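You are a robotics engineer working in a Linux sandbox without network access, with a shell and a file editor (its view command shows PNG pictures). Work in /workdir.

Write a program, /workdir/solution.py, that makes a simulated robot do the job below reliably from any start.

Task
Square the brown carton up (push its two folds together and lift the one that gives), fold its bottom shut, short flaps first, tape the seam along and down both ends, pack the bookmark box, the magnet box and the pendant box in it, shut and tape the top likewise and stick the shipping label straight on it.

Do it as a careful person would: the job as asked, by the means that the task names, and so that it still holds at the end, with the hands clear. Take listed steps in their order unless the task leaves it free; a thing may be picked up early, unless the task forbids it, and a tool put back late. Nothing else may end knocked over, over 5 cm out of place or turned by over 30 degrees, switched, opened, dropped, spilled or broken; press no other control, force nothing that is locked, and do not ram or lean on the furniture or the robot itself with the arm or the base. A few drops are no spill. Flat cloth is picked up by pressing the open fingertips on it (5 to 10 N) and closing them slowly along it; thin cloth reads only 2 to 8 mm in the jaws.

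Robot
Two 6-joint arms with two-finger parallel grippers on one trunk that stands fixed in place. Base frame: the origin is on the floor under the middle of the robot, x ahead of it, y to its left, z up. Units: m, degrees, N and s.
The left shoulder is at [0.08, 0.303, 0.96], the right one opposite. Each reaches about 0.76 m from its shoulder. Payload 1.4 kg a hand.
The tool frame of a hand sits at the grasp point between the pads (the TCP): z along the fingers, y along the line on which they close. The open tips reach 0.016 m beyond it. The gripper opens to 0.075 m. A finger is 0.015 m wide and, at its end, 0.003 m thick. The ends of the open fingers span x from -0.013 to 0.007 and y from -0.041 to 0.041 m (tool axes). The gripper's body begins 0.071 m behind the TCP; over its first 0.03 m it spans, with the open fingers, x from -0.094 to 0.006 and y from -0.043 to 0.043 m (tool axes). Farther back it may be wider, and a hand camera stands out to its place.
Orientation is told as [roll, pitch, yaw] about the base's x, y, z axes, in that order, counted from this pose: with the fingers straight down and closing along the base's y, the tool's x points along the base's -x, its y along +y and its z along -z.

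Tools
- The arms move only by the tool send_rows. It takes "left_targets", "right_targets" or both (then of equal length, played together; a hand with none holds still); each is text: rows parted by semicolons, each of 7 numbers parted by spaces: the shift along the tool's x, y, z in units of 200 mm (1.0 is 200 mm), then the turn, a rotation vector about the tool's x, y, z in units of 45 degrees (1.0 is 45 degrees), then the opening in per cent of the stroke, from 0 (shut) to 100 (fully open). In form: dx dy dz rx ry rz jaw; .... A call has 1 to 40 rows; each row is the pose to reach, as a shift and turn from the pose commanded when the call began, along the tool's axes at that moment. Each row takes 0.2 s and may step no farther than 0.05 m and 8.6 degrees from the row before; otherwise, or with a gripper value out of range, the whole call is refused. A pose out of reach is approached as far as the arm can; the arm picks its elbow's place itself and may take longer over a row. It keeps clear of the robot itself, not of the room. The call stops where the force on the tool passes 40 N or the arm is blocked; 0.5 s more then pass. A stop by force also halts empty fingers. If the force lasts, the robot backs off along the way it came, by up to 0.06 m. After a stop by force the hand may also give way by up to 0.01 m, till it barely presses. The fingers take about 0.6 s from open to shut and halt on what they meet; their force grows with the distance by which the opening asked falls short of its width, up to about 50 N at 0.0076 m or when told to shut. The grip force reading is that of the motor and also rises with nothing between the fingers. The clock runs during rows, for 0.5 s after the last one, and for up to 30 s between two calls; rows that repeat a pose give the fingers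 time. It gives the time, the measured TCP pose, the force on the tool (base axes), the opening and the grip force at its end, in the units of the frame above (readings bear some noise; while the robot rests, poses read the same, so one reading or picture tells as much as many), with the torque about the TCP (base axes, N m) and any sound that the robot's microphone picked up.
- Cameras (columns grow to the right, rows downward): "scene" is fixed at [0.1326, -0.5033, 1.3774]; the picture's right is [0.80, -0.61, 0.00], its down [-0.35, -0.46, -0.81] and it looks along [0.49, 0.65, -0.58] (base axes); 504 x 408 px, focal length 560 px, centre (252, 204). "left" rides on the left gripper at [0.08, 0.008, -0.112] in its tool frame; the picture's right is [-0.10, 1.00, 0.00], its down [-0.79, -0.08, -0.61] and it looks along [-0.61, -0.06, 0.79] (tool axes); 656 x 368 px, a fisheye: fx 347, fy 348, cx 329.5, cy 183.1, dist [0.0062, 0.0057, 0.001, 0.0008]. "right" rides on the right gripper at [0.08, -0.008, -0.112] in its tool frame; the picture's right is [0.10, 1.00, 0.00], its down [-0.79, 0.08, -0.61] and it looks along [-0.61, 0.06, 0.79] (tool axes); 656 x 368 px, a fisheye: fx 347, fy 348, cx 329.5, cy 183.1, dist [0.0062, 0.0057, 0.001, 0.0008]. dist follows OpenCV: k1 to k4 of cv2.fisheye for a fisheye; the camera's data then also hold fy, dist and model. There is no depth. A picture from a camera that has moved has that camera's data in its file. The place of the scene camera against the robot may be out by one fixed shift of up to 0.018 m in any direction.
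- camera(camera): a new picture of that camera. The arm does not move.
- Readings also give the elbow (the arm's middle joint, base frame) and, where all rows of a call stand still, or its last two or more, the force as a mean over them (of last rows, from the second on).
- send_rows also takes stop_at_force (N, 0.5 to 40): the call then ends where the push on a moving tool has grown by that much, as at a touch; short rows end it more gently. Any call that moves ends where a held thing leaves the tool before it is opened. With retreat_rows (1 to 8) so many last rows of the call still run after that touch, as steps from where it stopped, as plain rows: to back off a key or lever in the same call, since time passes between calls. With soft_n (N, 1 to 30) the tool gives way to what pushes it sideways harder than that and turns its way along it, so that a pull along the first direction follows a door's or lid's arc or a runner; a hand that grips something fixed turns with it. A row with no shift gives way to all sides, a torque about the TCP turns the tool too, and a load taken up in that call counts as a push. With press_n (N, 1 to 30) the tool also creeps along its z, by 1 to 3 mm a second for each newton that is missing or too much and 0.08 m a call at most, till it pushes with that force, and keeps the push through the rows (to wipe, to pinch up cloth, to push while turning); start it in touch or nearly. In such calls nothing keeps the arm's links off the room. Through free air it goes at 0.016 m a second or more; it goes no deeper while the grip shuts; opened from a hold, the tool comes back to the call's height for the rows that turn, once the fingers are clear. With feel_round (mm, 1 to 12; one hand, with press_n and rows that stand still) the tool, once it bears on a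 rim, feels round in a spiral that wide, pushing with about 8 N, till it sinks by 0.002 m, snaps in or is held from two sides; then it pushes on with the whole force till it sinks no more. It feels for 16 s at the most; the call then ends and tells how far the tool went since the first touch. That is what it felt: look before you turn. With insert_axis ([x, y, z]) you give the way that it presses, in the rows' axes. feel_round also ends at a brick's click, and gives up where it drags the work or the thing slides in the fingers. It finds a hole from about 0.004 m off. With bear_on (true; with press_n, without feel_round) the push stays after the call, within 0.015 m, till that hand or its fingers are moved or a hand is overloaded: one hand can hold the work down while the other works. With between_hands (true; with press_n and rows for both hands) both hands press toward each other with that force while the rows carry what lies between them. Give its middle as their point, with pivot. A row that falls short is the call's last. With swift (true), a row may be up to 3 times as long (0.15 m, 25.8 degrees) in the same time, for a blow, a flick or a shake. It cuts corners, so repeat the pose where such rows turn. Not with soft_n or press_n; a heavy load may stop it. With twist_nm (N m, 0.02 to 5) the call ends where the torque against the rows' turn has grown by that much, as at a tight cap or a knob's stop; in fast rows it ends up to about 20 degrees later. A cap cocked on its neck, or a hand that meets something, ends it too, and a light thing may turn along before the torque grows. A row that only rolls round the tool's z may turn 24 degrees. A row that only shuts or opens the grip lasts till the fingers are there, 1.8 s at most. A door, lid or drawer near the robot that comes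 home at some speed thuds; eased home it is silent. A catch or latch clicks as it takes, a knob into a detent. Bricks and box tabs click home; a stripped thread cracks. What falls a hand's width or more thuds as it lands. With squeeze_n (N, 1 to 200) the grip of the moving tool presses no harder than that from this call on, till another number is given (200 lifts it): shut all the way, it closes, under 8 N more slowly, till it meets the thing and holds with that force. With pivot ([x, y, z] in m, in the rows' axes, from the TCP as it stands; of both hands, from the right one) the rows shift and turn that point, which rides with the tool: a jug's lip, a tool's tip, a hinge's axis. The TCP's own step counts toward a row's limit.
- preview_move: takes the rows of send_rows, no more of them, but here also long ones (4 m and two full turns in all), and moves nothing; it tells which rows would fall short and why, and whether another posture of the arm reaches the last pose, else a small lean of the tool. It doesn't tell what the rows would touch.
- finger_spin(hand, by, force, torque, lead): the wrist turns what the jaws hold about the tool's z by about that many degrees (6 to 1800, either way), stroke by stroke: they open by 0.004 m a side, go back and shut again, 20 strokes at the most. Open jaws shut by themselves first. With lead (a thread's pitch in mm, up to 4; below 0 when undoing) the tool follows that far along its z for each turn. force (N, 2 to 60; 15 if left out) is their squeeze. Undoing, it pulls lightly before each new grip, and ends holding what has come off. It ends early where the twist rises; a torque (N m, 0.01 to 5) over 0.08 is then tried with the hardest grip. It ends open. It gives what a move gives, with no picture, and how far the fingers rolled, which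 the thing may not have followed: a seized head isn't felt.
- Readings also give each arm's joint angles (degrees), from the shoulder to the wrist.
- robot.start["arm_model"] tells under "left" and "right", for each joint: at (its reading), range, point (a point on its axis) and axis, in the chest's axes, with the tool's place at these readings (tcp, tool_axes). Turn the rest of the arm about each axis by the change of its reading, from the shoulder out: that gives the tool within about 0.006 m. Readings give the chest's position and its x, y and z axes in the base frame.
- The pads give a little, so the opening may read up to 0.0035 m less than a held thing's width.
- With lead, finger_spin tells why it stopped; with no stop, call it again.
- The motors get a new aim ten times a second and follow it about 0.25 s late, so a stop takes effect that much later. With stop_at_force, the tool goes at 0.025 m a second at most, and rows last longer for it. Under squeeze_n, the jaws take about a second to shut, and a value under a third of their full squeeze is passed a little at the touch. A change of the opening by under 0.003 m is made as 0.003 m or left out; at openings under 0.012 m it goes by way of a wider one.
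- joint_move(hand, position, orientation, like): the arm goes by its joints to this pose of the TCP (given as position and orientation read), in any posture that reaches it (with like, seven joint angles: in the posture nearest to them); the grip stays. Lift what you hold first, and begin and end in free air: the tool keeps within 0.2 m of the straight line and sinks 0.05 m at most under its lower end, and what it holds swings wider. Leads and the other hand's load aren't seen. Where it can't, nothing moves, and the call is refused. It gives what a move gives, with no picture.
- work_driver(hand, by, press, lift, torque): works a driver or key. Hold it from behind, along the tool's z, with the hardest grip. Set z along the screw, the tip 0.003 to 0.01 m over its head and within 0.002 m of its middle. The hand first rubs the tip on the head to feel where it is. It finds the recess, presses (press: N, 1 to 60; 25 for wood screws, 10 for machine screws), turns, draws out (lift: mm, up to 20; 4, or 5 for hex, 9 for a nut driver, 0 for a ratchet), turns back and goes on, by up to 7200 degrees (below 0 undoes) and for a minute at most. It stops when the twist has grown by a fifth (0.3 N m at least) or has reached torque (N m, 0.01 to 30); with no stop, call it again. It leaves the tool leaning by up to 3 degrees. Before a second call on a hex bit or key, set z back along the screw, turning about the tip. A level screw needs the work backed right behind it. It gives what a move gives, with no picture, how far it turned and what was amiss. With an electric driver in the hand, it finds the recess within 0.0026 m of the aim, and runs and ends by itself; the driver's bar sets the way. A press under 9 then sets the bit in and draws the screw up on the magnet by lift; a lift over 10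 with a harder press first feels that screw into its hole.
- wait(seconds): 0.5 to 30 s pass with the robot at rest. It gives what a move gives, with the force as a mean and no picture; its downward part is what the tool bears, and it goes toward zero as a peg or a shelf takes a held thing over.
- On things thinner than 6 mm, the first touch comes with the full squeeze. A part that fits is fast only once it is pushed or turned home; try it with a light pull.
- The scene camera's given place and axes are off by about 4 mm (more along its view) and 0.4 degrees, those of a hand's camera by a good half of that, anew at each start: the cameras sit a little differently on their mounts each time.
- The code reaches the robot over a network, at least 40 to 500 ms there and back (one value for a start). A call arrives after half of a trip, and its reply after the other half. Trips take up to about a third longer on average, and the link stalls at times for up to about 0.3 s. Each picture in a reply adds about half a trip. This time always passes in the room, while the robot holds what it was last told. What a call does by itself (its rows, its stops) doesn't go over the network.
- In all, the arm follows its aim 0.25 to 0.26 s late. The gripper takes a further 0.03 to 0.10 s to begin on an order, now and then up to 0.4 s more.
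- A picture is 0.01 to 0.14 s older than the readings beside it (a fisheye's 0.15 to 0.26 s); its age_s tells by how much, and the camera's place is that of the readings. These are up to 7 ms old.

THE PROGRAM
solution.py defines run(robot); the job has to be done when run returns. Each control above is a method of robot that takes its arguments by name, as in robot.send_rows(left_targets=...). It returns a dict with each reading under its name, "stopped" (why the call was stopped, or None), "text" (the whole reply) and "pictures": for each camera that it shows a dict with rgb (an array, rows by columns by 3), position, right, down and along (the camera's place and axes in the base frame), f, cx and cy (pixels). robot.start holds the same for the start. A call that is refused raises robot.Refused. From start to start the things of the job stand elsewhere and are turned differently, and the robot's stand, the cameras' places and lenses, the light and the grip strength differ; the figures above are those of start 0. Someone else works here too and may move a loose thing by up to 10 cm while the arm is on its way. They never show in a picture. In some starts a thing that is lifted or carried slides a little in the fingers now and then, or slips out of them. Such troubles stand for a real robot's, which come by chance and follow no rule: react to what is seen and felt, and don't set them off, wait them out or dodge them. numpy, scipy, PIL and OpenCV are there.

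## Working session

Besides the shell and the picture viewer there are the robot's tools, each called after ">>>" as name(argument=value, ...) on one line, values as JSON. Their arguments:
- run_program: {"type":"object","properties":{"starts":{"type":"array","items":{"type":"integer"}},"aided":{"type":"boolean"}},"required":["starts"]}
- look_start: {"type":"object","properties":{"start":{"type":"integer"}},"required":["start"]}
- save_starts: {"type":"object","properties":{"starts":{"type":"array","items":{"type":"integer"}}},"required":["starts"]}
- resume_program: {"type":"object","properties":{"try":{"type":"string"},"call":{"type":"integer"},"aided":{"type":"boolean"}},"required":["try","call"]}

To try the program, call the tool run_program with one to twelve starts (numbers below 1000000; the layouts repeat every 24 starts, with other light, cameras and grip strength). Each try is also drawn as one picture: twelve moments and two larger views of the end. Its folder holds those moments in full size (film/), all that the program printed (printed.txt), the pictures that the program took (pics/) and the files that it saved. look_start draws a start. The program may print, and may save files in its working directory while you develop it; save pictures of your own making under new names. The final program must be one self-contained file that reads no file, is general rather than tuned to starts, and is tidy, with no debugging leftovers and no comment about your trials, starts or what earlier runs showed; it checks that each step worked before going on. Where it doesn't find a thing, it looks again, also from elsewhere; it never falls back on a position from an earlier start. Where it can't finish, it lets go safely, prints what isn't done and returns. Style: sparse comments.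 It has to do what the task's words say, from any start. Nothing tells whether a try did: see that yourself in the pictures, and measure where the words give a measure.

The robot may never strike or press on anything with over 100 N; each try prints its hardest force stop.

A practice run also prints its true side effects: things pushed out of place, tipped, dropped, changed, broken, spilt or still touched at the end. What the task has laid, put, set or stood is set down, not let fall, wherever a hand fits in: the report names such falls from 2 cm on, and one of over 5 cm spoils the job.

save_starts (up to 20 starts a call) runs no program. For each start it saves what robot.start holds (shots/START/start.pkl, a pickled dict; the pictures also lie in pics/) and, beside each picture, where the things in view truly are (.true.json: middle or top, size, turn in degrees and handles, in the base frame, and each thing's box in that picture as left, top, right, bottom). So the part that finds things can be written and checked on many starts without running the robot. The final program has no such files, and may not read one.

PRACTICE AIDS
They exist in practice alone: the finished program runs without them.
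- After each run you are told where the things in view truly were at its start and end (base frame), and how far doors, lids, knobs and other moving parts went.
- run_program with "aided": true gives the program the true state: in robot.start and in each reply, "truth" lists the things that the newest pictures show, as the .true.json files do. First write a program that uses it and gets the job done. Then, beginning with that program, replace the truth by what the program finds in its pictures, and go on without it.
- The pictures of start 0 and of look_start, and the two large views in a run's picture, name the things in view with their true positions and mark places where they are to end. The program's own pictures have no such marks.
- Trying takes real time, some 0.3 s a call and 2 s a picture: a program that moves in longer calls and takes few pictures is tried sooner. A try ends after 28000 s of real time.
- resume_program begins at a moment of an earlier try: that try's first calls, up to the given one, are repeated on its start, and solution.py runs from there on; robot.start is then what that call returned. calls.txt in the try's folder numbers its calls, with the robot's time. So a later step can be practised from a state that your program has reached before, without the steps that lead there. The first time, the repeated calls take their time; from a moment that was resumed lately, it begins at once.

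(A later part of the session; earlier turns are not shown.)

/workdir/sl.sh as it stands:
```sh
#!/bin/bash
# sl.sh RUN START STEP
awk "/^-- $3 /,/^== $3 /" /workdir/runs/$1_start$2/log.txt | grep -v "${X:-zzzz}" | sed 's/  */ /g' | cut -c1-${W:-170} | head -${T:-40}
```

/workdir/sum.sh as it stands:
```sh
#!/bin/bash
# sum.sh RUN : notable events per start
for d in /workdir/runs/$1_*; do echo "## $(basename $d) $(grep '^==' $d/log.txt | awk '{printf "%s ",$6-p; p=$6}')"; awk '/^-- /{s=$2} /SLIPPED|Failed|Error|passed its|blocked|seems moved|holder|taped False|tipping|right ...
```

>>> run_program(starts=[1102,1126,1150,1018,1019,1020,1021,1022], aided=true)

```text
start 1102: the program ran to its end; ended at 941 s after 483 calls; force stops 0; side effects: none; picture: runs/115_start1102/film.png
truly, at the start (base frame, m): bookmark box middle [0.544, -0.112, 0.751], turned 131.0 degrees; brown carton inside top [0.343, -0.35, 0.818], turned -135.0 degrees; magnet box middle [0.453, -0.156, 0.755], turned 74.0 degrees; pendant box middle [0.489, -0.544, 0.757], turned -113.0 degrees; shipping label middle [0.633, -0.336, 0.815], turned -135.0 degrees; brown carton front bottom flap middle [0.312, -0.319, 0.742], turned to 0.0 degrees (shut 90.0, open 0.0); brown carton left bottom flap middle [0.34, -0.297, 0.748], turned to 0.0 degrees (shut 90.0, open 0.0); brown carton back bottom flap middle [0.206, -0.425, 0.751], turned to 0.0 degrees (shut 90.0, open 0.0); brown carton left wall middle [0.4, -0.357, 0.748], turned to 2.0 degrees (shut 90.0, open 0.0); brown carton back wall middle [0.269, -0.488, 0.751], turned to 178.0 degrees (shut 90.0, open 0.0); brown carton right bottom flap middle [0.184, -0.453, 0.744], turned to -0.0 degrees (shut 90.0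, open 0.0); brown carton right wall middle [0.244, -0.513, 0.744], turned to 2.0 degrees (shut 90.0, open 0.0); brown carton front top flap middle [0.438, -0.445, 0.742], turned to 0.0 degrees (shut 90.0, open 0.0); brown carton left top flap middle [0.46, -0.417, 0.748], turned to 0.0 degrees (shut 90.0, open 0.0); brown carton back top flap middle [0.332, -0.551, 0.751], turned to 0.0 degrees (shut 90.0, open 0.0); brown carton right top flap middle [0.304, -0.573, 0.744], turned to -0.0 degrees (shut 90.0, open 0.0)
truly, at the end (base frame, m): brown carton middle [0.467, -0.22, 0.935], turned -93.0 degrees; bookmark box middle [0.387, -0.672, 0.751], turned -134.0 degrees; magnet box middle [0.164, -0.836, 0.755], turned 166.0 degrees; pendant box middle [0.039, -0.82, 0.757], turned -14.0 degrees; shipping label middle [0.633, -0.336, 0.815], turned -135.0 degrees; brown carton left top flap middle [0.437, -0.11, 0.825], turned to 0.0 degrees (shut 90.0, open 0.0); brown carton left wall middle [0.511, -0.113, 0.868], turned to 87.4 degrees (shut 90.0, open 0.0); brown carton front top flap middle [0.391, -0.216, 0.889], turned to 1.1 degrees (shut 90.0, open 0.0); brown carton right top flap middle [0.427, -0.333, 0.826], turned to -0.0 degrees (shut 90.0, open 0.0); brown carton front bottom flap middle [0.53, -0.222, 0.927], turned to 90.3 degrees (shut 90.0, open 0.0); brown carton right wall middle [0.501, -0.336, 0.868], turned to 87.4 degrees (shut 90.0, open 0.0); brown carton back top flap middle [0.466, -0.226, 0.759], turned to 2.7 degrees (shut 90.0, open 0.0); brown carton back wall middle [0.544, -0.23, 0.802], turned to 92.6 degrees (shut 90.0, open 0.0); red tape gun middle [0.122, -0.712, 0.769], turned -4.0 degrees; leaflet middle [0.572, -0.727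, 0.873], turned -135.0 degrees
truly, parts that move: brown carton front bottom flap turns from 90 (shut) to 0 (open) degrees: 0 at the start, 0 to 90.4 on the way, 90.3 at the end; brown carton left bottom flap turns from 90 (shut) to 0 (open) degrees: 0 at the start, 0 to 150.2 on the way, 90.5 at the end; brown carton back bottom flap turns from 90 (shut) to 0 (open) degrees: 0 at the start, 0 to 90.4 on the way, 90.3 at the end; brown carton left wall turns from 90 (shut) to 0 (open) degrees: 2 at the start, 2 to 135 on the way, 87.4 at the end; brown carton back wall turns from 90 (shut) to 0 (open) degrees: 178 at the start, 45 to 178 on the way, 92.6 at the end; brown carton right bottom flap turns from 90 (shut) to 0 (open) degrees: -0 at the start, -0 to 153.7 on the way, 92.8 at the end; brown carton right wall turns from 90 (shut) to 0 (open) degrees: 2 at the start, 2 to 135 on the way, 87.4 at the end; brown carton front top flap turns from 90 (shut) to 0 (open) degrees: 0 at the start, 0 to 2.6 on the way, 1.1 at the end

start 1126: the program ran to its end; ended at 1251 s after 671 calls; force stops 0; side effects: none; picture: runs/115_start1126/film.png
truly, at the start (base frame, m): bookmark box middle [0.544, -0.112, 0.751], turned 131.0 degrees; brown carton inside top [0.343, -0.35, 0.818], turned -135.0 degrees; magnet box middle [0.453, -0.156, 0.755], turned 74.0 degrees; pendant box middle [0.489, -0.544, 0.757], turned -113.0 degrees; shipping label middle [0.633, -0.336, 0.815], turned -135.0 degrees; brown carton left bottom flap middle [0.34, -0.297, 0.748], turned to 0.0 degrees (shut 90.0, open 0.0); brown carton front bottom flap middle [0.312, -0.319, 0.742], turned to 0.0 degrees (shut 90.0, open 0.0); brown carton left wall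 middle [0.4, -0.357, 0.748], turned to 2.0 degrees (shut 90.0, open 0.0); brown carton back bottom flap middle [0.206, -0.425, 0.751], turned to 0.0 degrees (shut 90.0, open 0.0); brown carton left top flap middle [0.46, -0.417, 0.748], turned to 0.0 degrees (shut 90.0, open 0.0); brown carton back wall middle [0.269, -0.488, 0.751], turned to 178.0 degrees (shut 90.0, open 0.0); brown carton front top flap middle [0.438, -0.445, 0.742], turned to 0.0 degrees (shut 90.0, open 0.0); brown carton right bottom flap middle [0.184, -0.453, 0.744], turned to -0.0 degrees (shut 90.0, open 0.0); brown carton right wall middle [0.244, -0.513, 0.744], turned to 2.0 degrees (shut 90.0, open 0.0); brown carton back top flap middle [0.332, -0.551, 0.751], turned to 0.0 degrees (shut 90.0, open 0.0); brown carton right top flap middle [0.304, -0.573, 0.744], turned to -0.0 degrees (shut 90.0, open 0.0)
truly, at the end (base frame, m): brown carton middle [0.392, -0.212, 0.866], turned -81.0 degrees; bookmark box middle [0.161, -0.836, 0.751], turned 166.0 degrees; magnet box middle [0.351, -0.674, 0.755], turned -149.0 degrees; pendant box middle [0.022, -0.839, 0.757], turned -29.0 degrees; shipping label middle [0.633, -0.336, 0.815], turned -135.0 degrees; brown carton left wall middle [0.451, -0.093, 0.866], turned to 87.5 degrees (shut 90.0, open 0.0); brown carton left bottom flap middle [0.455, -0.131, 0.912], turned to 92.4 degrees (shut 90.0, open 0.0); brown carton front bottom flap middle [0.422, -0.208, 0.94], turned to 53.3 degrees (shut 90.0, open 0.0); red tape gun middle [0.321, -0.611, 0.78], turned 123.0 degrees; brown carton left top flap middle [0.451, -0.093, 0.782], turned to 0.0 degrees (shut 90.0, open 0.0); brown carton back bottom flap middle [0.514, -0.2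, 0.94], turned to 53.3 degrees (shut 90.0, open 0.0); brown carton front top flap middle [0.392, -0.212, 0.778], turned to 0.5 degrees (shut 90.0, open 0.0); brown carton back wall middle [0.544, -0.195, 0.866], turned to 92.5 degrees (shut 90.0, open 0.0); brown carton right bottom flap middle [0.481, -0.276, 0.91], turned to 94.3 degrees (shut 90.0, open 0.0)
truly, parts that move: brown carton left bottom flap turns from 90 (shut) to 0 (open) degrees: 0 at the start, 0 to 152.2 on the way, 92.4 at the end; brown carton front bottom flap turns from 90 (shut) to 0 (open) degrees: 0 at the start, 0 to 90.4 on the way, 53.3 at the end; brown carton left wall turns from 90 (shut) to 0 (open) degrees: 2 at the start, 2 to 135 on the way, 87.5 at the end; brown carton back bottom flap turns from 90 (shut) to 0 (open) degrees: 0 at the start, 0 to 90.4 on the way, 53.3 at the end; brown carton left top flap turns from 90 (shut) to 0 (open) degrees: 0 at the start, 0 to 0 on the way, 0 at the end; brown carton back wall turns from 90 (shut) to 0 (open) degrees: 178 at the start, 45 to 178 on the way, 92.5 at the end; brown carton front top flap turns from 90 (shut) to 0 (open) degrees: 0 at the start, 0 to 1.7 on the way, 0.5 at the end; brown carton right bottom flap turns from 90 (shut) to 0 (open) degrees: -0 at the start, -0 to 155.3 on the way, 94.3 at the end

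start 1150: the program ran to its end; ended at 833 s after 460 calls; force stops 0; side effects: none; picture: runs/115_start1150/film.png
truly, at the start (base frame, m): bookmark box middle [0.544, -0.112, 0.751], turned 131.0 degrees; brown carton inside top [0.343, -0.35, 0.818], turned -135.0 degrees; magnet box middle [0.453, -0.155, 0.755], turned 74.0 degrees; pendant box middle [0.489, -0.544, 0.757], turned -113.0 degrees; shipping label middle [0.633, -0.336, 0.815], turned -135.0 degrees; brown carton left bottom flap middle [0.34, -0.297, 0.748], turned to 0.0 degrees (shut 90.0, open 0.0); brown carton front bottom flap middle [0.312, -0.319, 0.742], turned to 0.0 degrees (shut 90.0, open 0.0); brown carton left wall middle [0.4, -0.357, 0.748], turned to 2.0 degrees (shut 90.0, open 0.0); brown carton back bottom flap middle [0.206, -0.425, 0.751], turned to 0.0 degrees (shut 90.0, open 0.0); brown carton right bottom flap middle [0.184, -0.453, 0.744], turned to -0.0 degrees (shut 90.0, open 0.0); brown carton back wall middle [0.269, -0.488, 0.751], turned to 178.0 degrees (shut 90.0, open 0.0); brown carton left top flap middle [0.46, -0.417, 0.748], turned to 0.0 degrees (shut 90.0, open 0.0); brown carton right wall middle [0.244, -0.513, 0.744], turned to 2.0 degrees (shut 90.0, open 0.0); brown carton front top flap middle [0.438, -0.445, 0.742], turned to 0.0 degrees (shut 90.0, open 0.0); brown carton back top flap middle [0.332, -0.551, 0.751], turned to 0.0 degrees (shut 90.0, open 0.0); brown carton right top flap middle [0.304, -0.573, 0.744], turned to -0.0 degrees (shut 90.0, open 0.0)
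truly, at the end (base frame, m): brown carton middle [0.388, -0.213, 0.866], turned -81.0 degrees; bookmark box middle [0.387, -0.671, 0.751], turned 46.0 degrees; magnet box middle [0.157, -0.836, 0.755], turned 167.0 degrees; pendant box middle [0.035, -0.821, 0.757], turned -14.0 degrees; shipping label middle [0.633, -0.336, 0.815], turned -135.0 degrees; brown carton right wall middle [0.482, -0.327, 0.866], turned to 77.6 degrees (shut 90.0, open 0.0); brown carton left wall middle [0.448, -0.106, 0.866], turned to 77.6 degrees (shut 90.0, open 0.0); brown carton left bottom flap middle [0.448, -0.107, 0.951], turned to 0.4 degrees (shut 90.0, open 0.0); brown carton right bottom flap middle [0.482, -0.327, 0.951], turned to 0.0 degrees (shut 90.0, open 0.0); brown carton right top flap middle [0.482, -0.327, 0.782], turned to 0.0 degrees (shut 90.0, open 0.0); brown carton left top flap middle [0.448, -0.106, 0.782], turned to -0.0 degrees (shut 90.0, open 0.0); brown carton back wall middle [0.541, -0.221, 0.866], turned to 102.4 degrees (shut 90.0, open 0.0); brown carton front bottom flap middle [0.388, -0.213, 0.955], turned to 0.1 degrees (shut 90.0, open 0.0); brown carton back bottom flap middle [0.541, -0.221, 0.955], turned to -0.0 degrees (shut 90.0, open 0.0); brown carton back top flap middle [0.541, -0.221, 0.778], turned to 0.6 degrees (shut 90.0, open 0.0); brown carton front top flap middle [0.389, -0.213, 0.778], turned to 0.7 degrees (shut 90.0, open 0.0)
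truly, parts that move: brown carton left bottom flap turns from 90 (shut) to 0 (open) degrees: 0 at the start, 0 to 0.4 on the way, 0.4 at the end; brown carton front bottom flap turns from 90 (shut) to 0 (open) degrees: 0 at the start, 0 to 0.1 on the way, 0.1 at the end; brown carton left wall turns from 90 (shut) to 0 (open) degrees: 2 at the start, 2 to 135 on the way, 77.6 at the end; brown carton back bottom flap turns from 90 (shut) to 0 (open) degrees: 0 at the start, 0 to 0 on the way, -0 at the end; brown carton right bottom flap turns from 90 (shut) to 0 (open) degrees: -0 at the start, -0 to -0 on the way, 0 at the end; brown carton back wall turns from 90 (shut) to 0 (open) degrees: 178 at the start, 45 to 178 on the way, 102.4 at the end; brown carton left top flap turns from 90 (shut) to 0 (open) degrees: 0 at the start, 0 to 0 on the way, -0 at the end; brown carton right wall turns from 90 (shut) to 0 (open) degrees: 2 at the start, 2 to 135 on the way, 77.6 at the end

start 1018: the program ran to its end; ended at 1279 s after 599 calls; force stops 0; side effects: none; picture: runs/115_start1018/film.png
truly, at the start (base frame, m): brown carton middle [0.495, -0.102, 0.742], turned -81.0 degrees; bookmark box middle [0.375, 0.253, 0.751], turned 161.0 degrees; brown carton inside top [0.451, -0.109, 0.818], turned -81.0 degrees; magnet box middle [0.38, 0.098, 0.755], turned -7.0 degrees; pendant box middle [0.673, -0.086, 0.757], turned -177.0 degrees; shipping label middle [0.54, 0.227, 0.815], turned -113.0 degrees; brown carton left bottom flap middle [0.405, -0.081, 0.748], turned to 0.0 degrees (shut 90.0, open 0.0); brown carton front bottom flap middle [0.407, -0.116, 0.742], turned to 0.0 degrees (shut 90.0, open 0.0); brown carton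 left wall middle [0.489, -0.067, 0.748], turned to 2.0 degrees (shut 90.0, open 0.0); brown carton back bottom flap middle [0.432, -0.264, 0.751], turned to 0.0 degrees (shut 90.0, open 0.0); brown carton back wall middle [0.52, -0.25, 0.751], turned to 178.0 degrees (shut 90.0, open 0.0); label feeder middle [0.564, 0.217, 0.777], turned -113.0 degrees; brown carton left top flap middle [0.573, -0.053, 0.748], turned to 0.0 degrees (shut 90.0, open 0.0); brown carton front top flap middle [0.583, -0.087, 0.742], turned to 0.0 degrees (shut 90.0, open 0.0); brown carton back top flap middle [0.607, -0.235, 0.751], turned to 0.0 degrees (shut 90.0, open 0.0); red tape gun middle [0.507, -0.419, 0.769], turned -7.0 degrees
truly, at the end (base frame, m): brown carton middle [0.495, -0.14, 0.792], turned -94.0 degrees; shipping label middle [0.389, -0.143, 0.845], turned 177.0 degrees; brown carton right top flap middle [0.412, -0.211, 0.839], turned to 90.0 degrees (shut 90.0, open 0.0); brown carton back top flap middle [0.379, -0.138, 0.843], turned to 90.3 degrees (shut 90.0, open 0.0); brown carton right wall middle [0.41, -0.25, 0.792], turned to 87.6 degrees (shut 90.0, open 0.0); brown carton front top flap middle [0.457, -0.137, 0.843], turned to 90.2 degrees (shut 90.0, open 0.0); brown carton back wall middle [0.341, -0.136, 0.792], turned to 92.4 degrees (shut 90.0, open 0.0); brown carton left top flap middle [0.424, -0.064, 0.837], turned to 93.2 degrees (shut 90.0, open 0.0); label feeder middle [0.565, 0.217, 0.777], turned -113.0 degrees; red tape gun middle [0.509, -0.421, 0.769], turned -7.0 degrees; brown carton left wall middle [0.425, -0.026, 0.792], turned to 87.6 degrees (shut 90.0, open 0.0)
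truly, parts that move: brown carton left bottom flap turns from 90 (shut) to 0 (open) degrees: 0 at the start, 0 to 155.3 on the way, 89.7 at the end; brown carton front bottom flap turns from 90 (shut) to 0 (open) degrees: 0 at the start, 0 to 90.4 on the way, 90 at the end; brown carton left wall turns from 90 (shut) to 0 (open) degrees: 2 at the start, 2 to 135 on the way, 87.6 at the end; brown carton back bottom flap turns from 90 (shut) to 0 (open) degrees: 0 at the start, 0 to 90.2 on the way, 90 at the end; brown carton back wall turns from 90 (shut) to 0 (open) degrees: 178 at the start, 45 to 178 on the way, 92.4 at the end; brown carton left top flap turns from 90 (shut) to 0 (open) degrees: 0 at the start, 0 to 153.3 on the way, 93.2 at the end; brown carton front top flap turns from 90 (shut) to 0 (open) degrees: 0 at the start, -0.1 to 90.3 on the way, 90.2 at the end; brown carton back top flap turns from 90 (shut) to 0 (open) degrees: 0 at the start, 0 to 90.3 on the way, 90.3 at the end

start 1019: the program ran to its end; ended at 1218 s after 642 calls; force stops 0; side effects: none; picture: runs/115_start1019/film.png
truly, at the start (base frame, m): brown carton middle [0.435, -0.055, 0.742], turned -90.0 degrees; bookmark box middle [0.45, 0.175, 0.751], turned -93.0 degrees; brown carton inside top [0.39, -0.055, 0.818], turned -90.0 degrees; magnet box middle [0.344, 0.24, 0.755], turned 9.0 degrees; pendant box middle [0.613, -0.103, 0.757], turned 92.0 degrees; shipping label middle [0.585, 0.16, 0.815], turned -90.0 degrees; brown carton back bottom flap middle [0.346, -0.205, 0.751], turned to 0.0 degrees (shut 90.0, open 0.0); brown carton back wall middle [0.435, -0.205, 0.751], turned to 178.0 degrees (shut 90.0, open 0.0); brown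 carton right bottom flap middle [0.35, -0.24, 0.744], turned to -0.0 degrees (shut 90.0, open 0.0); brown carton right wall middle [0.435, -0.24, 0.744], turned to 2.0 degrees (shut 90.0, open 0.0); brown carton front bottom flap middle [0.346, -0.055, 0.742], turned to 0.0 degrees (shut 90.0, open 0.0); brown carton left bottom flap middle [0.35, -0.02, 0.748], turned to 0.0 degrees (shut 90.0, open 0.0); brown carton back top flap middle [0.524, -0.205, 0.751], turned to 0.0 degrees (shut 90.0, open 0.0); brown carton left wall middle [0.435, -0.02, 0.748], turned to 2.0 degrees (shut 90.0, open 0.0); brown carton right top flap middle [0.52, -0.24, 0.744], turned to -0.0 degrees (shut 90.0, open 0.0); brown carton front top flap middle [0.524, -0.055, 0.742], turned to 0.0 degrees (shut 90.0, open 0.0)
truly, at the end (base frame, m): brown carton middle [0.52, -0.129, 0.792], turned -91.0 degrees; shipping label middle [0.415, -0.133, 0.845], turned 179.0 degrees; brown carton right top flap middle [0.44, -0.203, 0.839], turned to 90.0 degrees (shut 90.0, open 0.0); brown carton back top flap middle [0.404, -0.132, 0.843], turned to 90.3 degrees (shut 90.0, open 0.0); brown carton right wall middle [0.441, -0.242, 0.792], turned to 87.9 degrees (shut 90.0, open 0.0); brown carton front top flap middle [0.482, -0.128, 0.843], turned to 90.2 degrees (shut 90.0, open 0.0); brown carton back wall middle [0.366, -0.131, 0.792], turned to 92.1 degrees (shut 90.0, open 0.0); brown carton left top flap middle [0.446, -0.056, 0.836], turned to 94.7 degrees (shut 90.0, open 0.0); red tape gun middle [0.484, -0.468, 0.769], turned 2.0 degrees; brown carton left wall middle [0.445, -0.018, 0.792], turned to 87.9 degrees (shut 90.0, open 0.0); label feeder middle [0.611, 0.16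, 0.777], turned -90.0 degrees
truly, parts that move: brown carton back bottom flap turns from 90 (shut) to 0 (open) degrees: 0 at the start, 0 to 90.4 on the way, 90 at the end; brown carton back wall turns from 90 (shut) to 0 (open) degrees: 178 at the start, 45 to 178 on the way, 92.1 at the end; brown carton right bottom flap turns from 90 (shut) to 0 (open) degrees: -0 at the start, -0 to 145.6 on the way, 89.8 at the end; brown carton right wall turns from 90 (shut) to 0 (open) degrees: 2 at the start, 2 to 135 on the way, 87.9 at the end; brown carton front bottom flap turns from 90 (shut) to 0 (open) degrees: 0 at the start, 0 to 90.5 on the way, 90 at the end; brown carton left bottom flap turns from 90 (shut) to 0 (open) degrees: 0 at the start, 0 to 157.9 on the way, 89.7 at the end; brown carton back top flap turns from 90 (shut) to 0 (open) degrees: 0 at the start, 0 to 90.3 on the way, 90.3 at the end; brown carton left wall turns from 90 (shut) to 0 (open) degrees: 2 at the start, 2 to 135 on the way, 87.9 at the end

start 1020: the program ran to its end; ended at 1080 s after 574 calls; force stops 0; side effects: none; picture: runs/115_start1020/film.png
truly, at the start (base frame, m): brown carton middle [0.435, -0.005, 0.742], turned -90.0 degrees; bookmark box middle [0.373, 0.164, 0.751], turned -6.0 degrees; brown carton inside top [0.39, -0.005, 0.818], turned -90.0 degrees; magnet box middle [0.326, 0.285, 0.755], turned 40.0 degrees; pendant box middle [0.451, 0.324, 0.757], turned -140.0 degrees; shipping label middle [0.585, 0.21, 0.815], turned -90.0 degrees; brown carton front bottom flap middle [0.346, -0.005, 0.742], turned to 0.0 degrees (shut 90.0, open 0.0); brown carton left bottom flap middle [0.35, 0.03, 0.748], turned to 0.0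 degrees (shut 90.0, open 0.0); brown carton back bottom flap middle [0.346, -0.155, 0.751], turned to 0.0 degrees (shut 90.0, open 0.0); brown carton left wall middle [0.435, 0.03, 0.748], turned to 2.0 degrees (shut 90.0, open 0.0); brown carton back wall middle [0.435, -0.155, 0.751], turned to 178.0 degrees (shut 90.0, open 0.0); brown carton left top flap middle [0.52, 0.03, 0.748], turned to 0.0 degrees (shut 90.0, open 0.0); brown carton front top flap middle [0.524, -0.005, 0.742], turned to 0.0 degrees (shut 90.0, open 0.0); brown carton back top flap middle [0.524, -0.155, 0.751], turned to 0.0 degrees (shut 90.0, open 0.0); label feeder middle [0.611, 0.21, 0.777], turned -90.0 degrees
truly, at the end (base frame, m): brown carton middle [0.513, -0.128, 0.792], turned -92.0 degrees; shipping label middle [0.409, -0.13, 0.845], turned 179.0 degrees; brown carton right top flap middle [0.432, -0.201, 0.839], turned to 90.0 degrees (shut 90.0, open 0.0); brown carton back top flap middle [0.398, -0.129, 0.843], turned to 90.3 degrees (shut 90.0, open 0.0); brown carton right wall middle [0.432, -0.24, 0.792], turned to 87.4 degrees (shut 90.0, open 0.0); brown carton front top flap middle [0.475, -0.126, 0.843], turned to 90.2 degrees (shut 90.0, open 0.0); brown carton back wall middle [0.36, -0.128, 0.792], turned to 92.6 degrees (shut 90.0, open 0.0); brown carton left top flap middle [0.441, -0.054, 0.837], turned to 93.6 degrees (shut 90.0, open 0.0); red tape gun middle [0.493, -0.419, 0.769], turned 2.0 degrees; brown carton left wall middle [0.441, -0.016, 0.792], turned to 87.4 degrees (shut 90.0, open 0.0); label feeder middle [0.611, 0.21, 0.777], turned -90.0 degrees
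truly, parts that move: brown carton front bottom flap turns from 90 (shut) to 0 (open) degrees: 0 at the start, 0 to 90.3 on the way, 90.2 at the end; brown carton left bottom flap turns from 90 (shut) to 0 (open) degrees: 0 at the start, 0 to 156 on the way, 89.7 at the end; brown carton back bottom flap turns from 90 (shut) to 0 (open) degrees: 0 at the start, 0 to 90.3 on the way, 90 at the end; brown carton left wall turns from 90 (shut) to 0 (open) degrees: 2 at the start, 2 to 135 on the way, 87.4 at the end; brown carton back wall turns from 90 (shut) to 0 (open) degrees: 178 at the start, 45 to 178 on the way, 92.6 at the end; brown carton left top flap turns from 90 (shut) to 0 (open) degrees: 0 at the start, 0 to 154.2 on the way, 93.6 at the end; brown carton front top flap turns from 90 (shut) to 0 (open) degrees: 0 at the start, -0.1 to 90.3 on the way, 90.2 at the end; brown carton back top flap turns from 90 (shut) to 0 (open) degrees: 0 at the start, 0 to 90.3 on the way, 90.3 at the end

start 1021: the program ran to its end; ended at 1132 s after 591 calls; force stops 0; side effects: none; picture: runs/115_start1021/film.png
truly, at the start (base frame, m): brown carton middle [0.418, -0.168, 0.742], turned -98.0 degrees; bookmark box middle [0.469, 0.026, 0.751], turned 7.0 degrees; brown carton inside top [0.374, -0.162, 0.818], turned -98.0 degrees; magnet box middle [0.397, 0.139, 0.755], turned 37.0 degrees; pendant box middle [0.674, -0.015, 0.757], turned -102.0 degrees; shipping label middle [0.595, 0.138, 0.815], turned -93.0 degrees; brown carton front bottom flap middle [0.33, -0.156, 0.742], turned to 0.0 degrees (shut 90.0, open 0.0); brown carton left bottom flap middle [0.339, -0.122, 0.748], turned to 0.0 degrees (shut 90.0, open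 0.0); brown carton left wall middle [0.423, -0.133, 0.748], turned to 2.0 degrees (shut 90.0, open 0.0); brown carton back bottom flap middle [0.31, -0.305, 0.751], turned to 0.0 degrees (shut 90.0, open 0.0); brown carton back wall middle [0.398, -0.317, 0.751], turned to 178.0 degrees (shut 90.0, open 0.0); brown carton right bottom flap middle [0.309, -0.34, 0.744], turned to -0.0 degrees (shut 90.0, open 0.0); brown carton left top flap middle [0.507, -0.145, 0.748], turned to 0.0 degrees (shut 90.0, open 0.0); brown carton front top flap middle [0.506, -0.18, 0.742], turned to 0.0 degrees (shut 90.0, open 0.0); brown carton right wall middle [0.393, -0.352, 0.744], turned to 2.0 degrees (shut 90.0, open 0.0); brown carton back top flap middle [0.486, -0.329, 0.751], turned to 0.0 degrees (shut 90.0, open 0.0)
truly, at the end (base frame, m): brown carton middle [0.513, -0.151, 0.792], turned -93.0 degrees; shipping label middle [0.411, -0.153, 0.845], turned 178.0 degrees; brown carton right top flap middle [0.431, -0.224, 0.839], turned to 90.0 degrees (shut 90.0, open 0.0); brown carton back top flap middle [0.398, -0.152, 0.843], turned to 90.3 degrees (shut 90.0, open 0.0); brown carton right wall middle [0.431, -0.263, 0.792], turned to 87.5 degrees (shut 90.0, open 0.0); brown carton front top flap middle [0.475, -0.15, 0.843], turned to 90.0 degrees (shut 90.0, open 0.0); brown carton back wall middle [0.359, -0.151, 0.792], turned to 92.5 degrees (shut 90.0, open 0.0); brown carton left top flap middle [0.441, -0.077, 0.837], turned to 94.0 degrees (shut 90.0, open 0.0); brown carton left wall middle [0.441, -0.039, 0.792], turned to 87.5 degrees (shut 90.0, open 0.0); label feeder middle [0.621, 0.136, 0.777], turned -93.0 degrees; red tape gun middle [0.527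, -0.496, 0.769], turned 4.0 degrees
truly, parts that move: brown carton front bottom flap turns from 90 (shut) to 0 (open) degrees: 0 at the start, 0 to 90.4 on the way, 90 at the end; brown carton left bottom flap turns from 90 (shut) to 0 (open) degrees: 0 at the start, 0 to 155.7 on the way, 89.7 at the end; brown carton left wall turns from 90 (shut) to 0 (open) degrees: 2 at the start, 2 to 135 on the way, 87.5 at the end; brown carton back bottom flap turns from 90 (shut) to 0 (open) degrees: 0 at the start, 0 to 90.3 on the way, 90 at the end; brown carton back wall turns from 90 (shut) to 0 (open) degrees: 178 at the start, 45 to 178 on the way, 92.5 at the end; brown carton right bottom flap turns from 90 (shut) to 0 (open) degrees: -0 at the start, -0 to 147 on the way, 89.7 at the end; brown carton left top flap turns from 90 (shut) to 0 (open) degrees: 0 at the start, 0 to 154.5 on the way, 94 at the end; brown carton front top flap turns from 90 (shut) to 0 (open) degrees: 0 at the start, -0.4 to 90.1 on the way, 90 at the end

start 1022: the program ran to its end; ended at 1199 s after 654 calls; force stops 0; side effects: none; picture: runs/115_start1022/film.png
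truly, at the start (base frame, m): brown carton middle [0.395, -0.093, 0.742], turned -96.0 degrees; bookmark box middle [0.389, 0.255, 0.751], turned -167.0 degrees; brown carton inside top [0.35, -0.088, 0.818], turned -96.0 degrees; magnet box middle [0.371, 0.095, 0.755], turned -91.0 degrees; pendant box middle [0.568, -0.226, 0.757], turned 36.0 degrees; shipping label middle [0.558, 0.091, 0.815], turned -113.0 degrees; brown carton back wall middle [0.379, -0.242, 0.751], turned to 178.0 degrees (shut 90.0, open 0.0); brown carton back bottom flap middle [0.291, -0.233, 0.751], turned to 0.0 degrees (shut 90.0, open 0.0); brown carton right bottom flap middle [0.291, -0.268, 0.744], turned to -0.0 degrees (shut 90.0, open 0.0); brown carton right wall middle [0.375, -0.277, 0.744], turned to 2.0 degrees (shut 90.0, open 0.0); brown carton left bottom flap middle [0.314, -0.049, 0.748], turned to 0.0 degrees (shut 90.0, open 0.0); brown carton back top flap middle [0.468, -0.251, 0.751], turned to 0.0 degrees (shut 90.0, open 0.0); brown carton front bottom flap middle [0.306, -0.084, 0.742], turned to 0.0 degrees (shut 90.0, open 0.0); brown carton right top flap middle [0.46, -0.286, 0.744], turned to -0.0 degrees (shut 90.0, open 0.0); brown carton left wall middle [0.398, -0.058, 0.748], turned to 2.0 degrees (shut 90.0, open 0.0); brown carton front top flap middle [0.483, -0.102, 0.742], turned to 0.0 degrees (shut 90.0, open 0.0)
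truly, at the end (base frame, m): brown carton middle [0.506, -0.125, 0.792], turned -90.0 degrees; shipping label middle [0.398, -0.133, 0.845], turned -179.0 degrees; brown carton right top flap middle [0.428, -0.201, 0.839], turned to 90.0 degrees (shut 90.0, open 0.0); brown carton back top flap middle [0.39, -0.129, 0.843], turned to 90.3 degrees (shut 90.0, open 0.0); brown carton right wall middle [0.429, -0.239, 0.792], turned to 88.2 degrees (shut 90.0, open 0.0); brown carton front top flap middle [0.467, -0.125, 0.843], turned to 90.1 degrees (shut 90.0, open 0.0); brown carton back wall middle [0.352, -0.13, 0.792], turned to 91.8 degrees (shut 90.0, open 0.0); brown carton left top flap middle [0.43, -0.053, 0.837], turned to 92.8 degrees (shut 90.0, open 0.0); red tape gun middle [0.46, -0.477, 0.769], turned 11.0 degrees; brown carton left wall middle [0.428, -0.015, 0.792], turned to 88.2 degrees (shut 90.0, open 0.0); label feeder middle [0.582, 0.08, 0.777], turned -113.0 degrees
truly, parts that move: brown carton back wall turns from 90 (shut) to 0 (open) degrees: 178 at the start, 45 to 178 on the way, 91.8 at the end; brown carton back bottom flap turns from 90 (shut) to 0 (open) degrees: 0 at the start, 0 to 90 on the way, 90 at the end; brown carton right bottom flap turns from 90 (shut) to 0 (open) degrees: -0 at the start, -0 to 145.6 on the way, 89.8 at the end; brown carton right wall turns from 90 (shut) to 0 (open) degrees: 2 at the start, 2 to 135 on the way, 88.2 at the end; brown carton left bottom flap turns from 90 (shut) to 0 (open) degrees: 0 at the start, 0 to 153.8 on the way, 89.7 at the end; brown carton back top flap turns from 90 (shut) to 0 (open) degrees: 0 at the start, 0 to 90.3 on the way, 90.3 at the end; brown carton front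 bottom flap turns from 90 (shut) to 0 (open) degrees: 0 at the start, 0 to 90.4 on the way, 90 at the end; brown carton right top flap turns from 90 (shut) to 0 (open) degrees: -0 at the start, -0 to 143.5 on the way, 90 at the end
```

```bash
cd /workdir; ./sum.sh 115
```

```text
## 115_start1018 64 42 55 22 53 57 47 47 35 19 56 54 16 30 2 
## 115_start1019 64 57 60 22 75 54 47 41 32 34 54 54 16 30 2 
 1: SLIPPED the right hand has lost its load gun [ 0.422 -0.488 0.808]
 2: seems moved (0.18481445246456918, 87.29190015247987)
 4: holder left [ 0.003 -0.009]
 7: SLIPPED the right hand has lost its load bookmark [ 0.302 -0.39 0.802]
## 115_start1020 68 37 52 22 50 57 47 20 32 32 54 54 16 31 2 
## 115_start1021 64 41 54 22 50 54 47 20 32 32 56 57 16 44 2 
## 115_start1022 64 51 53 22 77 54 47 70 22 19 56 71 16 30 2 
 4: holder left [ 0. -0.008]
 7: SLIPPED the right hand has lost its load bookmark [0.344 0.144 0.948]
 11: SLIPPED the right hand has lost its load gun [ 0.422 -0.528 0.808]
## 115_start1102 64 107 57 34 70 73 
 4: holder left [-0.002 -0.006]
 5: !#377 {'right hand out of reach, approached as far as the arm can': 'row 24 (row 24: the arm would meet the other arm; short b
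 5: !#379 {'right hand out of reach, approached as far as the arm can': 'row 1 (row 1: the arm would meet the other arm; short by 
 5: travel off right out of reach [ 0.894 138.466] [0.383 0.757 0.284]
 6: Failed the carton is not to be seen None [ 0.383 -0.468 0.984]
 6: Failed the carton is not to be seen None [ 0.292 -0.504 1.037]
 6: Failed the carton is not to be seen None [ 0.293 -0.506 1.036]
 6: dev.Failed: the carton is not to be seen
## 115_start1126 68 105 193 34 69 
 0: !#53 {'right hand out of reach, approached as far as the arm can': "row 13 (row 13: the arm would meet the robot's body; short
 0: travel off right out of reach [ 0.05 74.622] [-0.03 -0.028 -0.027]
 0: !#54 {'right hand out of reach, approached as far as the arm can': "row 1 (row 1: the arm would meet the robot's body; short b
 0: !#55 {'right hand out of reach, approached as far as the arm can': "row 1 (row 1: the arm would meet the robot's body; short b
 0: travel off right out of reach [ 0.05 74.622] [-0.03 -0.029 -0.027]
 0: !#56 {'right hand out of reach, approached as far as the arm can': "row 1 (row 1: the arm would meet the robot's body; short b
 2: seems moved (0.18514798409182637, 92.05877833009285)
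 2: seems moved (0.17116134571304123, 91.98583182853618)
## 115_start1150 64 79 60 
 3: Failed the carton does not stay in its place None [ 0.48 -0.377 0.869]
 3: Failed the carton does not stay in its place None [ 0.471 -0.386 0.866]
 3: Failed the carton does not stay in its place None [ 0.46 -0.388 0.869]
 3: dev.Failed: the carton does not stay in its place
```

```bash
cd /workdir && X="travel off\|tape \|merit" W=170 T=34 ./sl.sh 115 1150 3 | sed 's/| p .*//; s/| b .*//; s/| m .*//'; X="travel off\|tape \|merit" W=170 T=24 ./sl.sh 115 1102 3 | sed 's/| p .*//; s/| b .*//; s/| m .*//' | tail -14
```

```text
-- 3 standing it bottom up 10:23:47
 pitches [[30, 30, 30, 28, 25, 22, 20, 20, 20, 20], [30, 30, 30, 28, 25, 22, 20, 20, 20, 20]]
[#206 395s] squeezed | l p=[ 0.437 -0.198 0.836] e=[ 5. 8. -4.] F=[-0.2 4.7 0.2] o=0.0 | r p=[ 0.363 -0.426 0.835] e=[ 0. -8. -4.] F=[-0.3 -5.6 -1. ] o=0.0
 carton true-in-frame [-81. -57. 172.] yaw 20.4 z-axis [0.9 0.05 0.44] lW=80 
[#208 399s] top | l p=[ 0.389 -0.12 0.948] e=[ 2. 9. -10.] F=[ 1.5 1.8 -0.5] o=0.0 | r p=[ 0.385 -0.358 0.947] e=[ 3. -8. -4.] F=[-0.8 -1.6 -1. ] o=0.0
 carton true-in-frame [-105. -11. 145.] yaw 21.7 z-axis [0.94 0.07 0.33] lW=80 
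[#210 402s] top | l p=[ 0.44 -0.11 0.921] e=[ 2. 9. -6.] F=[-4.1 5.4 -1.4] o=0.0 | r p=[ 0.441 -0.349 0.918] e=[ 1. -8. -3.] F=[-1.7 -2.3 -0.4] o=0.0
 fit right [-5.4 21.8 5.2 10. -0.6] 0.90
 fit left [-5.1 19.9 7.1 12.8 -4.1] 1.00
 fit right [-17.6 69.6 5.6 -2.3 -0.5] 0.51
 fit left [37. 68.6 18.9 19.2 -0.1] 0.32
 carton true-in-frame [ -4. 13. 126.] yaw 6.5 z-axis [0.99 0.14 0. ] lW=79 
 fit left [ 0.3 -3.3 5.9 12.8 -1.3] 0.79
 fit right [-1.9 4.2 5.5 10. -1.1] 0.88
[#227 429s] racked | l p=[ 0.439 -0.102 0.874] e=[ 2. 3. -2.] F=[-1.9 2.8 -0.6] o=0.0 | r p=[ 0.479 -0.344 0.868] e=[ 0. -2. -2.] F=[ 1.7 -0.8 -0.7] o=0.0
 carton true-in-frame [-10. 13. 126.] yaw 4.4 z-axis [1. 0.1 0. ] lW=84 
[#229 433s] racked | l p=[ 0.439 -0.066 0.864] e=[ 2. -0. -3.] F=[ 0.1 -0.6 -0.1] o=0.0 | r p=[ 0.484 -0.383 0.868] e=[ 0. -1. 1.] F=[-2.7 1.6 -0.1] o=0.0
 carton true-in-frame [-10. 13. 126.] yaw 4.4 z-axis [1. 0.1 0. ] lW=84 
 fit left [-6.5 -1.1 9.4 8. -0.6] 0.89
 fit right [ 1.4 1.7 2.9 4.8 -0.8] 0.87
 pitches [[20, 20, 20, 20, 20], [20, 20, 20, 20, 20]]
[#239 449s] squeezed | l p=[ 0.459 -0.099 0.919] e=[ 1. 9. -7.] F=[-2.4 5.1 -0.5] o=0.0 | r p=[ 0.459 -0.336 0.915] e=[ 2. -8. -5.] F=[ 1.2 -3.8 -0.3] o=0.0
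 fit left [-8.2 13.5 11.9 14.2 -3.9] 0.95
 fit right [-0.5 -2.4 6. 10.1 0.5] 0.91
[#252 474s] racked | l p=[ 0.421 -0.102 0.875] e=[ 1. 3. -2.] F=[-2.7 1.6 -0.1] o=0.0 | r p=[ 0.481 -0.34 0.868] e=[ 0. -3. -2.] F=[ 3.7 -1.3 -0.7] o=0.0
 carton true-in-frame [ -9. 13. 126.] yaw 5.1 z-axis [0.98 0.2 0. ] lW=83 
[#254 478s] racked | l p=[ 0.42 -0.064 0.864] e=[ 2. 1. -3.] F=[ 2. -1.8 -0.3] o=0.0 | r p=[ 0.487 -0.378 0.868] e=[-1. -0. 1.] F=[-2.5 2.4 0.3] o=0.0
 carton true-in-frame [ -9. 13. 126.] yaw 5.1 z-axis [0.98 0.2 0. ] lW=83 
 fit left [-3.8 -4.8 11.3 8.6 -3.4] 1.01
 fit right [-3.3 0.6 2.6 5.7 0.8] 0.91
 pitches [[20, 20, 20, 20, 20], [20, 20, 20, 20, 20]]
[#264 496s] squeezed | l p=[ 0.435 -0.098 0.922] e=[-0. 9. -6.] F=[-2.3 5.7 0.3] o=0.0 | r p=[ 0.459 -0.335 0.916] e=[ 3. -10. -5.] F=[ 0.1 -2.4 -0.5] o=0.0
 fit left [-7.8 13.1 12.6 12.5 -4.4] 1.00
 fit right [-3.5 -1.3 5.3 9.2 0.2] 0.93
 fit right [-13.9 57. 6.2 -1.8 0.6] 0.53
 fit left [43.4 59. 18.5 20.1 -0.1] 0.32
 carton true-in-frame [ -4. 13. 126.] yaw 6.5 z-axis [0.99 0.14 0. ] lW=79 
 fit left [-0.2 -3.5 6.2 12.8 -1.3] 0.81
 fit right [-2. 3.3 5.3 10.4 -0.4] 0.94
[#252 494s] racked | l p=[ 0.425 -0.105 0.874] e=[-0. 3. -2.] F=[ 0.8 -0.5 0.1] o=0.0 | r p=[ 0.467 -0.349 0.863] e=[ 0. -4. -7.] F=[ 2.4 -1.8 -0.3] o=0.0
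 carton true-in-frame [ -6. 12. 126.] yaw 1.5 z-axis [1. 0.05 0. ] lW=92 
[#254 498s] racked | l p=[ 0.426 -0.068 0.864] e=[ 1. 1. -4.] F=[ 1.3 -0.3 -1.6] o=0.0 | r p=[ 0.472 -0.387 0.864] e=[-0. -1. -3.] F=[-1.7 1. 0.9] o=0.0
 carton true-in-frame [ -6. 12. 126.] yaw 1.5 z-axis [1. 0.05 0. ] lW=92 
 fit left [-3.2 -3. 6.9 1. -0.8] 0.92
 fit right [ 1.2 1.2 -0.8 -2.1 -0.1] 0.93
 carton true-in-frame [ -3. 14. 126.] yaw 0.8 z-axis [1. 0.05 0. ] lW=92 
 cpu 4
== 3 done at call 262, 508 s
```

```bash
cd /workdir && ls && wc -l src/* && grep -n "^def " src/m_job.py
```

```text
__pycache__
build.py
cap.txt
crop.py
d1.py
dev.py
dry.out
dry.py
dry.txt
e1.py
e10.py
e11.py
e12.py
e2.py
e3.py
e4.py
e5.py
e6.py
e7.py
e8.py
e9.py
ed.py
ends.py
fp.py
go.sh
guns.pkl
jx.py
layouts.pkl
lf.py
lg.sh
lift.py
marks.pkl
mont.py
o1.txt
o2.txt
olddev.py
pics
pics.py
real_105.py
recog.pkl
rl.py
runs
sh.sh
shots
sl.sh
solution.py
src
src_ctx10
src_ctx11
src_ctx12
src_ctx13
src_ctx14
src_ctx15
src_ctx16
src_ctx17
src_ctx18
src_ctx19
src_ctx20
src_ctx21
src_ctx7
src_ctx9
start0
su.py
sum.sh
t1.py
t10.py
t100.py
t101.py
t102.py
t103.py
t104.py
t105.py
t106.py
t107.py
t108.py
t109.py
t11.py
t12.py
t13.py
t14.py
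t15.py
t16.py
t17.py
t18.py
t19.py
t2.py
t20.py
t21.py
t22.py
t23.py
t3.py
t30.py
t31.py
t32.py
t33.py
t34.py
t35.py
t36.py
t37.py
t38.py
t39.py
t4.py
t40.py
t41.py
t42.py
t43.py
t44.py
t45.py
t46.py
t47.py
t48.py
t49.py
t5.py
t50.py
t51.py
t52.py
t53.py
t54.py
t55.py
t56.py
t57.py
t58.py
t59.py
t5b.py
t6.py
t60.py
t61.py
t62.py
t63.py
t64.py
t65.py
t66.py
t67.py
t68.py
t69.py
t7.py
t70.py
t71.py
t72.py
t73.py
t73b.py
t74.py
t75.py
t76.py
t77.py
t78.py
t8.py
t80.py
t81.py
t82.py
t83.py
t84.py
t85.py
t86.py
t87.py
t88.py
t89.py
t9.py
t90.py
t91.py
t92.py
t93.py
t94.py
t95.py
t96.py
t97.py
t98.py
t99.py
tx.py
v
   119 src/a_base.py
    89 src/b_arm.py
    84 src/c_cam.py
   150 src/d_rig.py
   114 src/e_space.py
   138 src/f_fit.py
   304 src/g_things.py
    97 src/h_calib.py
   236 src/i_poses.py
   275 src/j_place.py
   256 src/k_boxes.py
   316 src/l_gun.py
   660 src/m_job.py
  2838 total
3:def both(function):
648:def run(robot):
```

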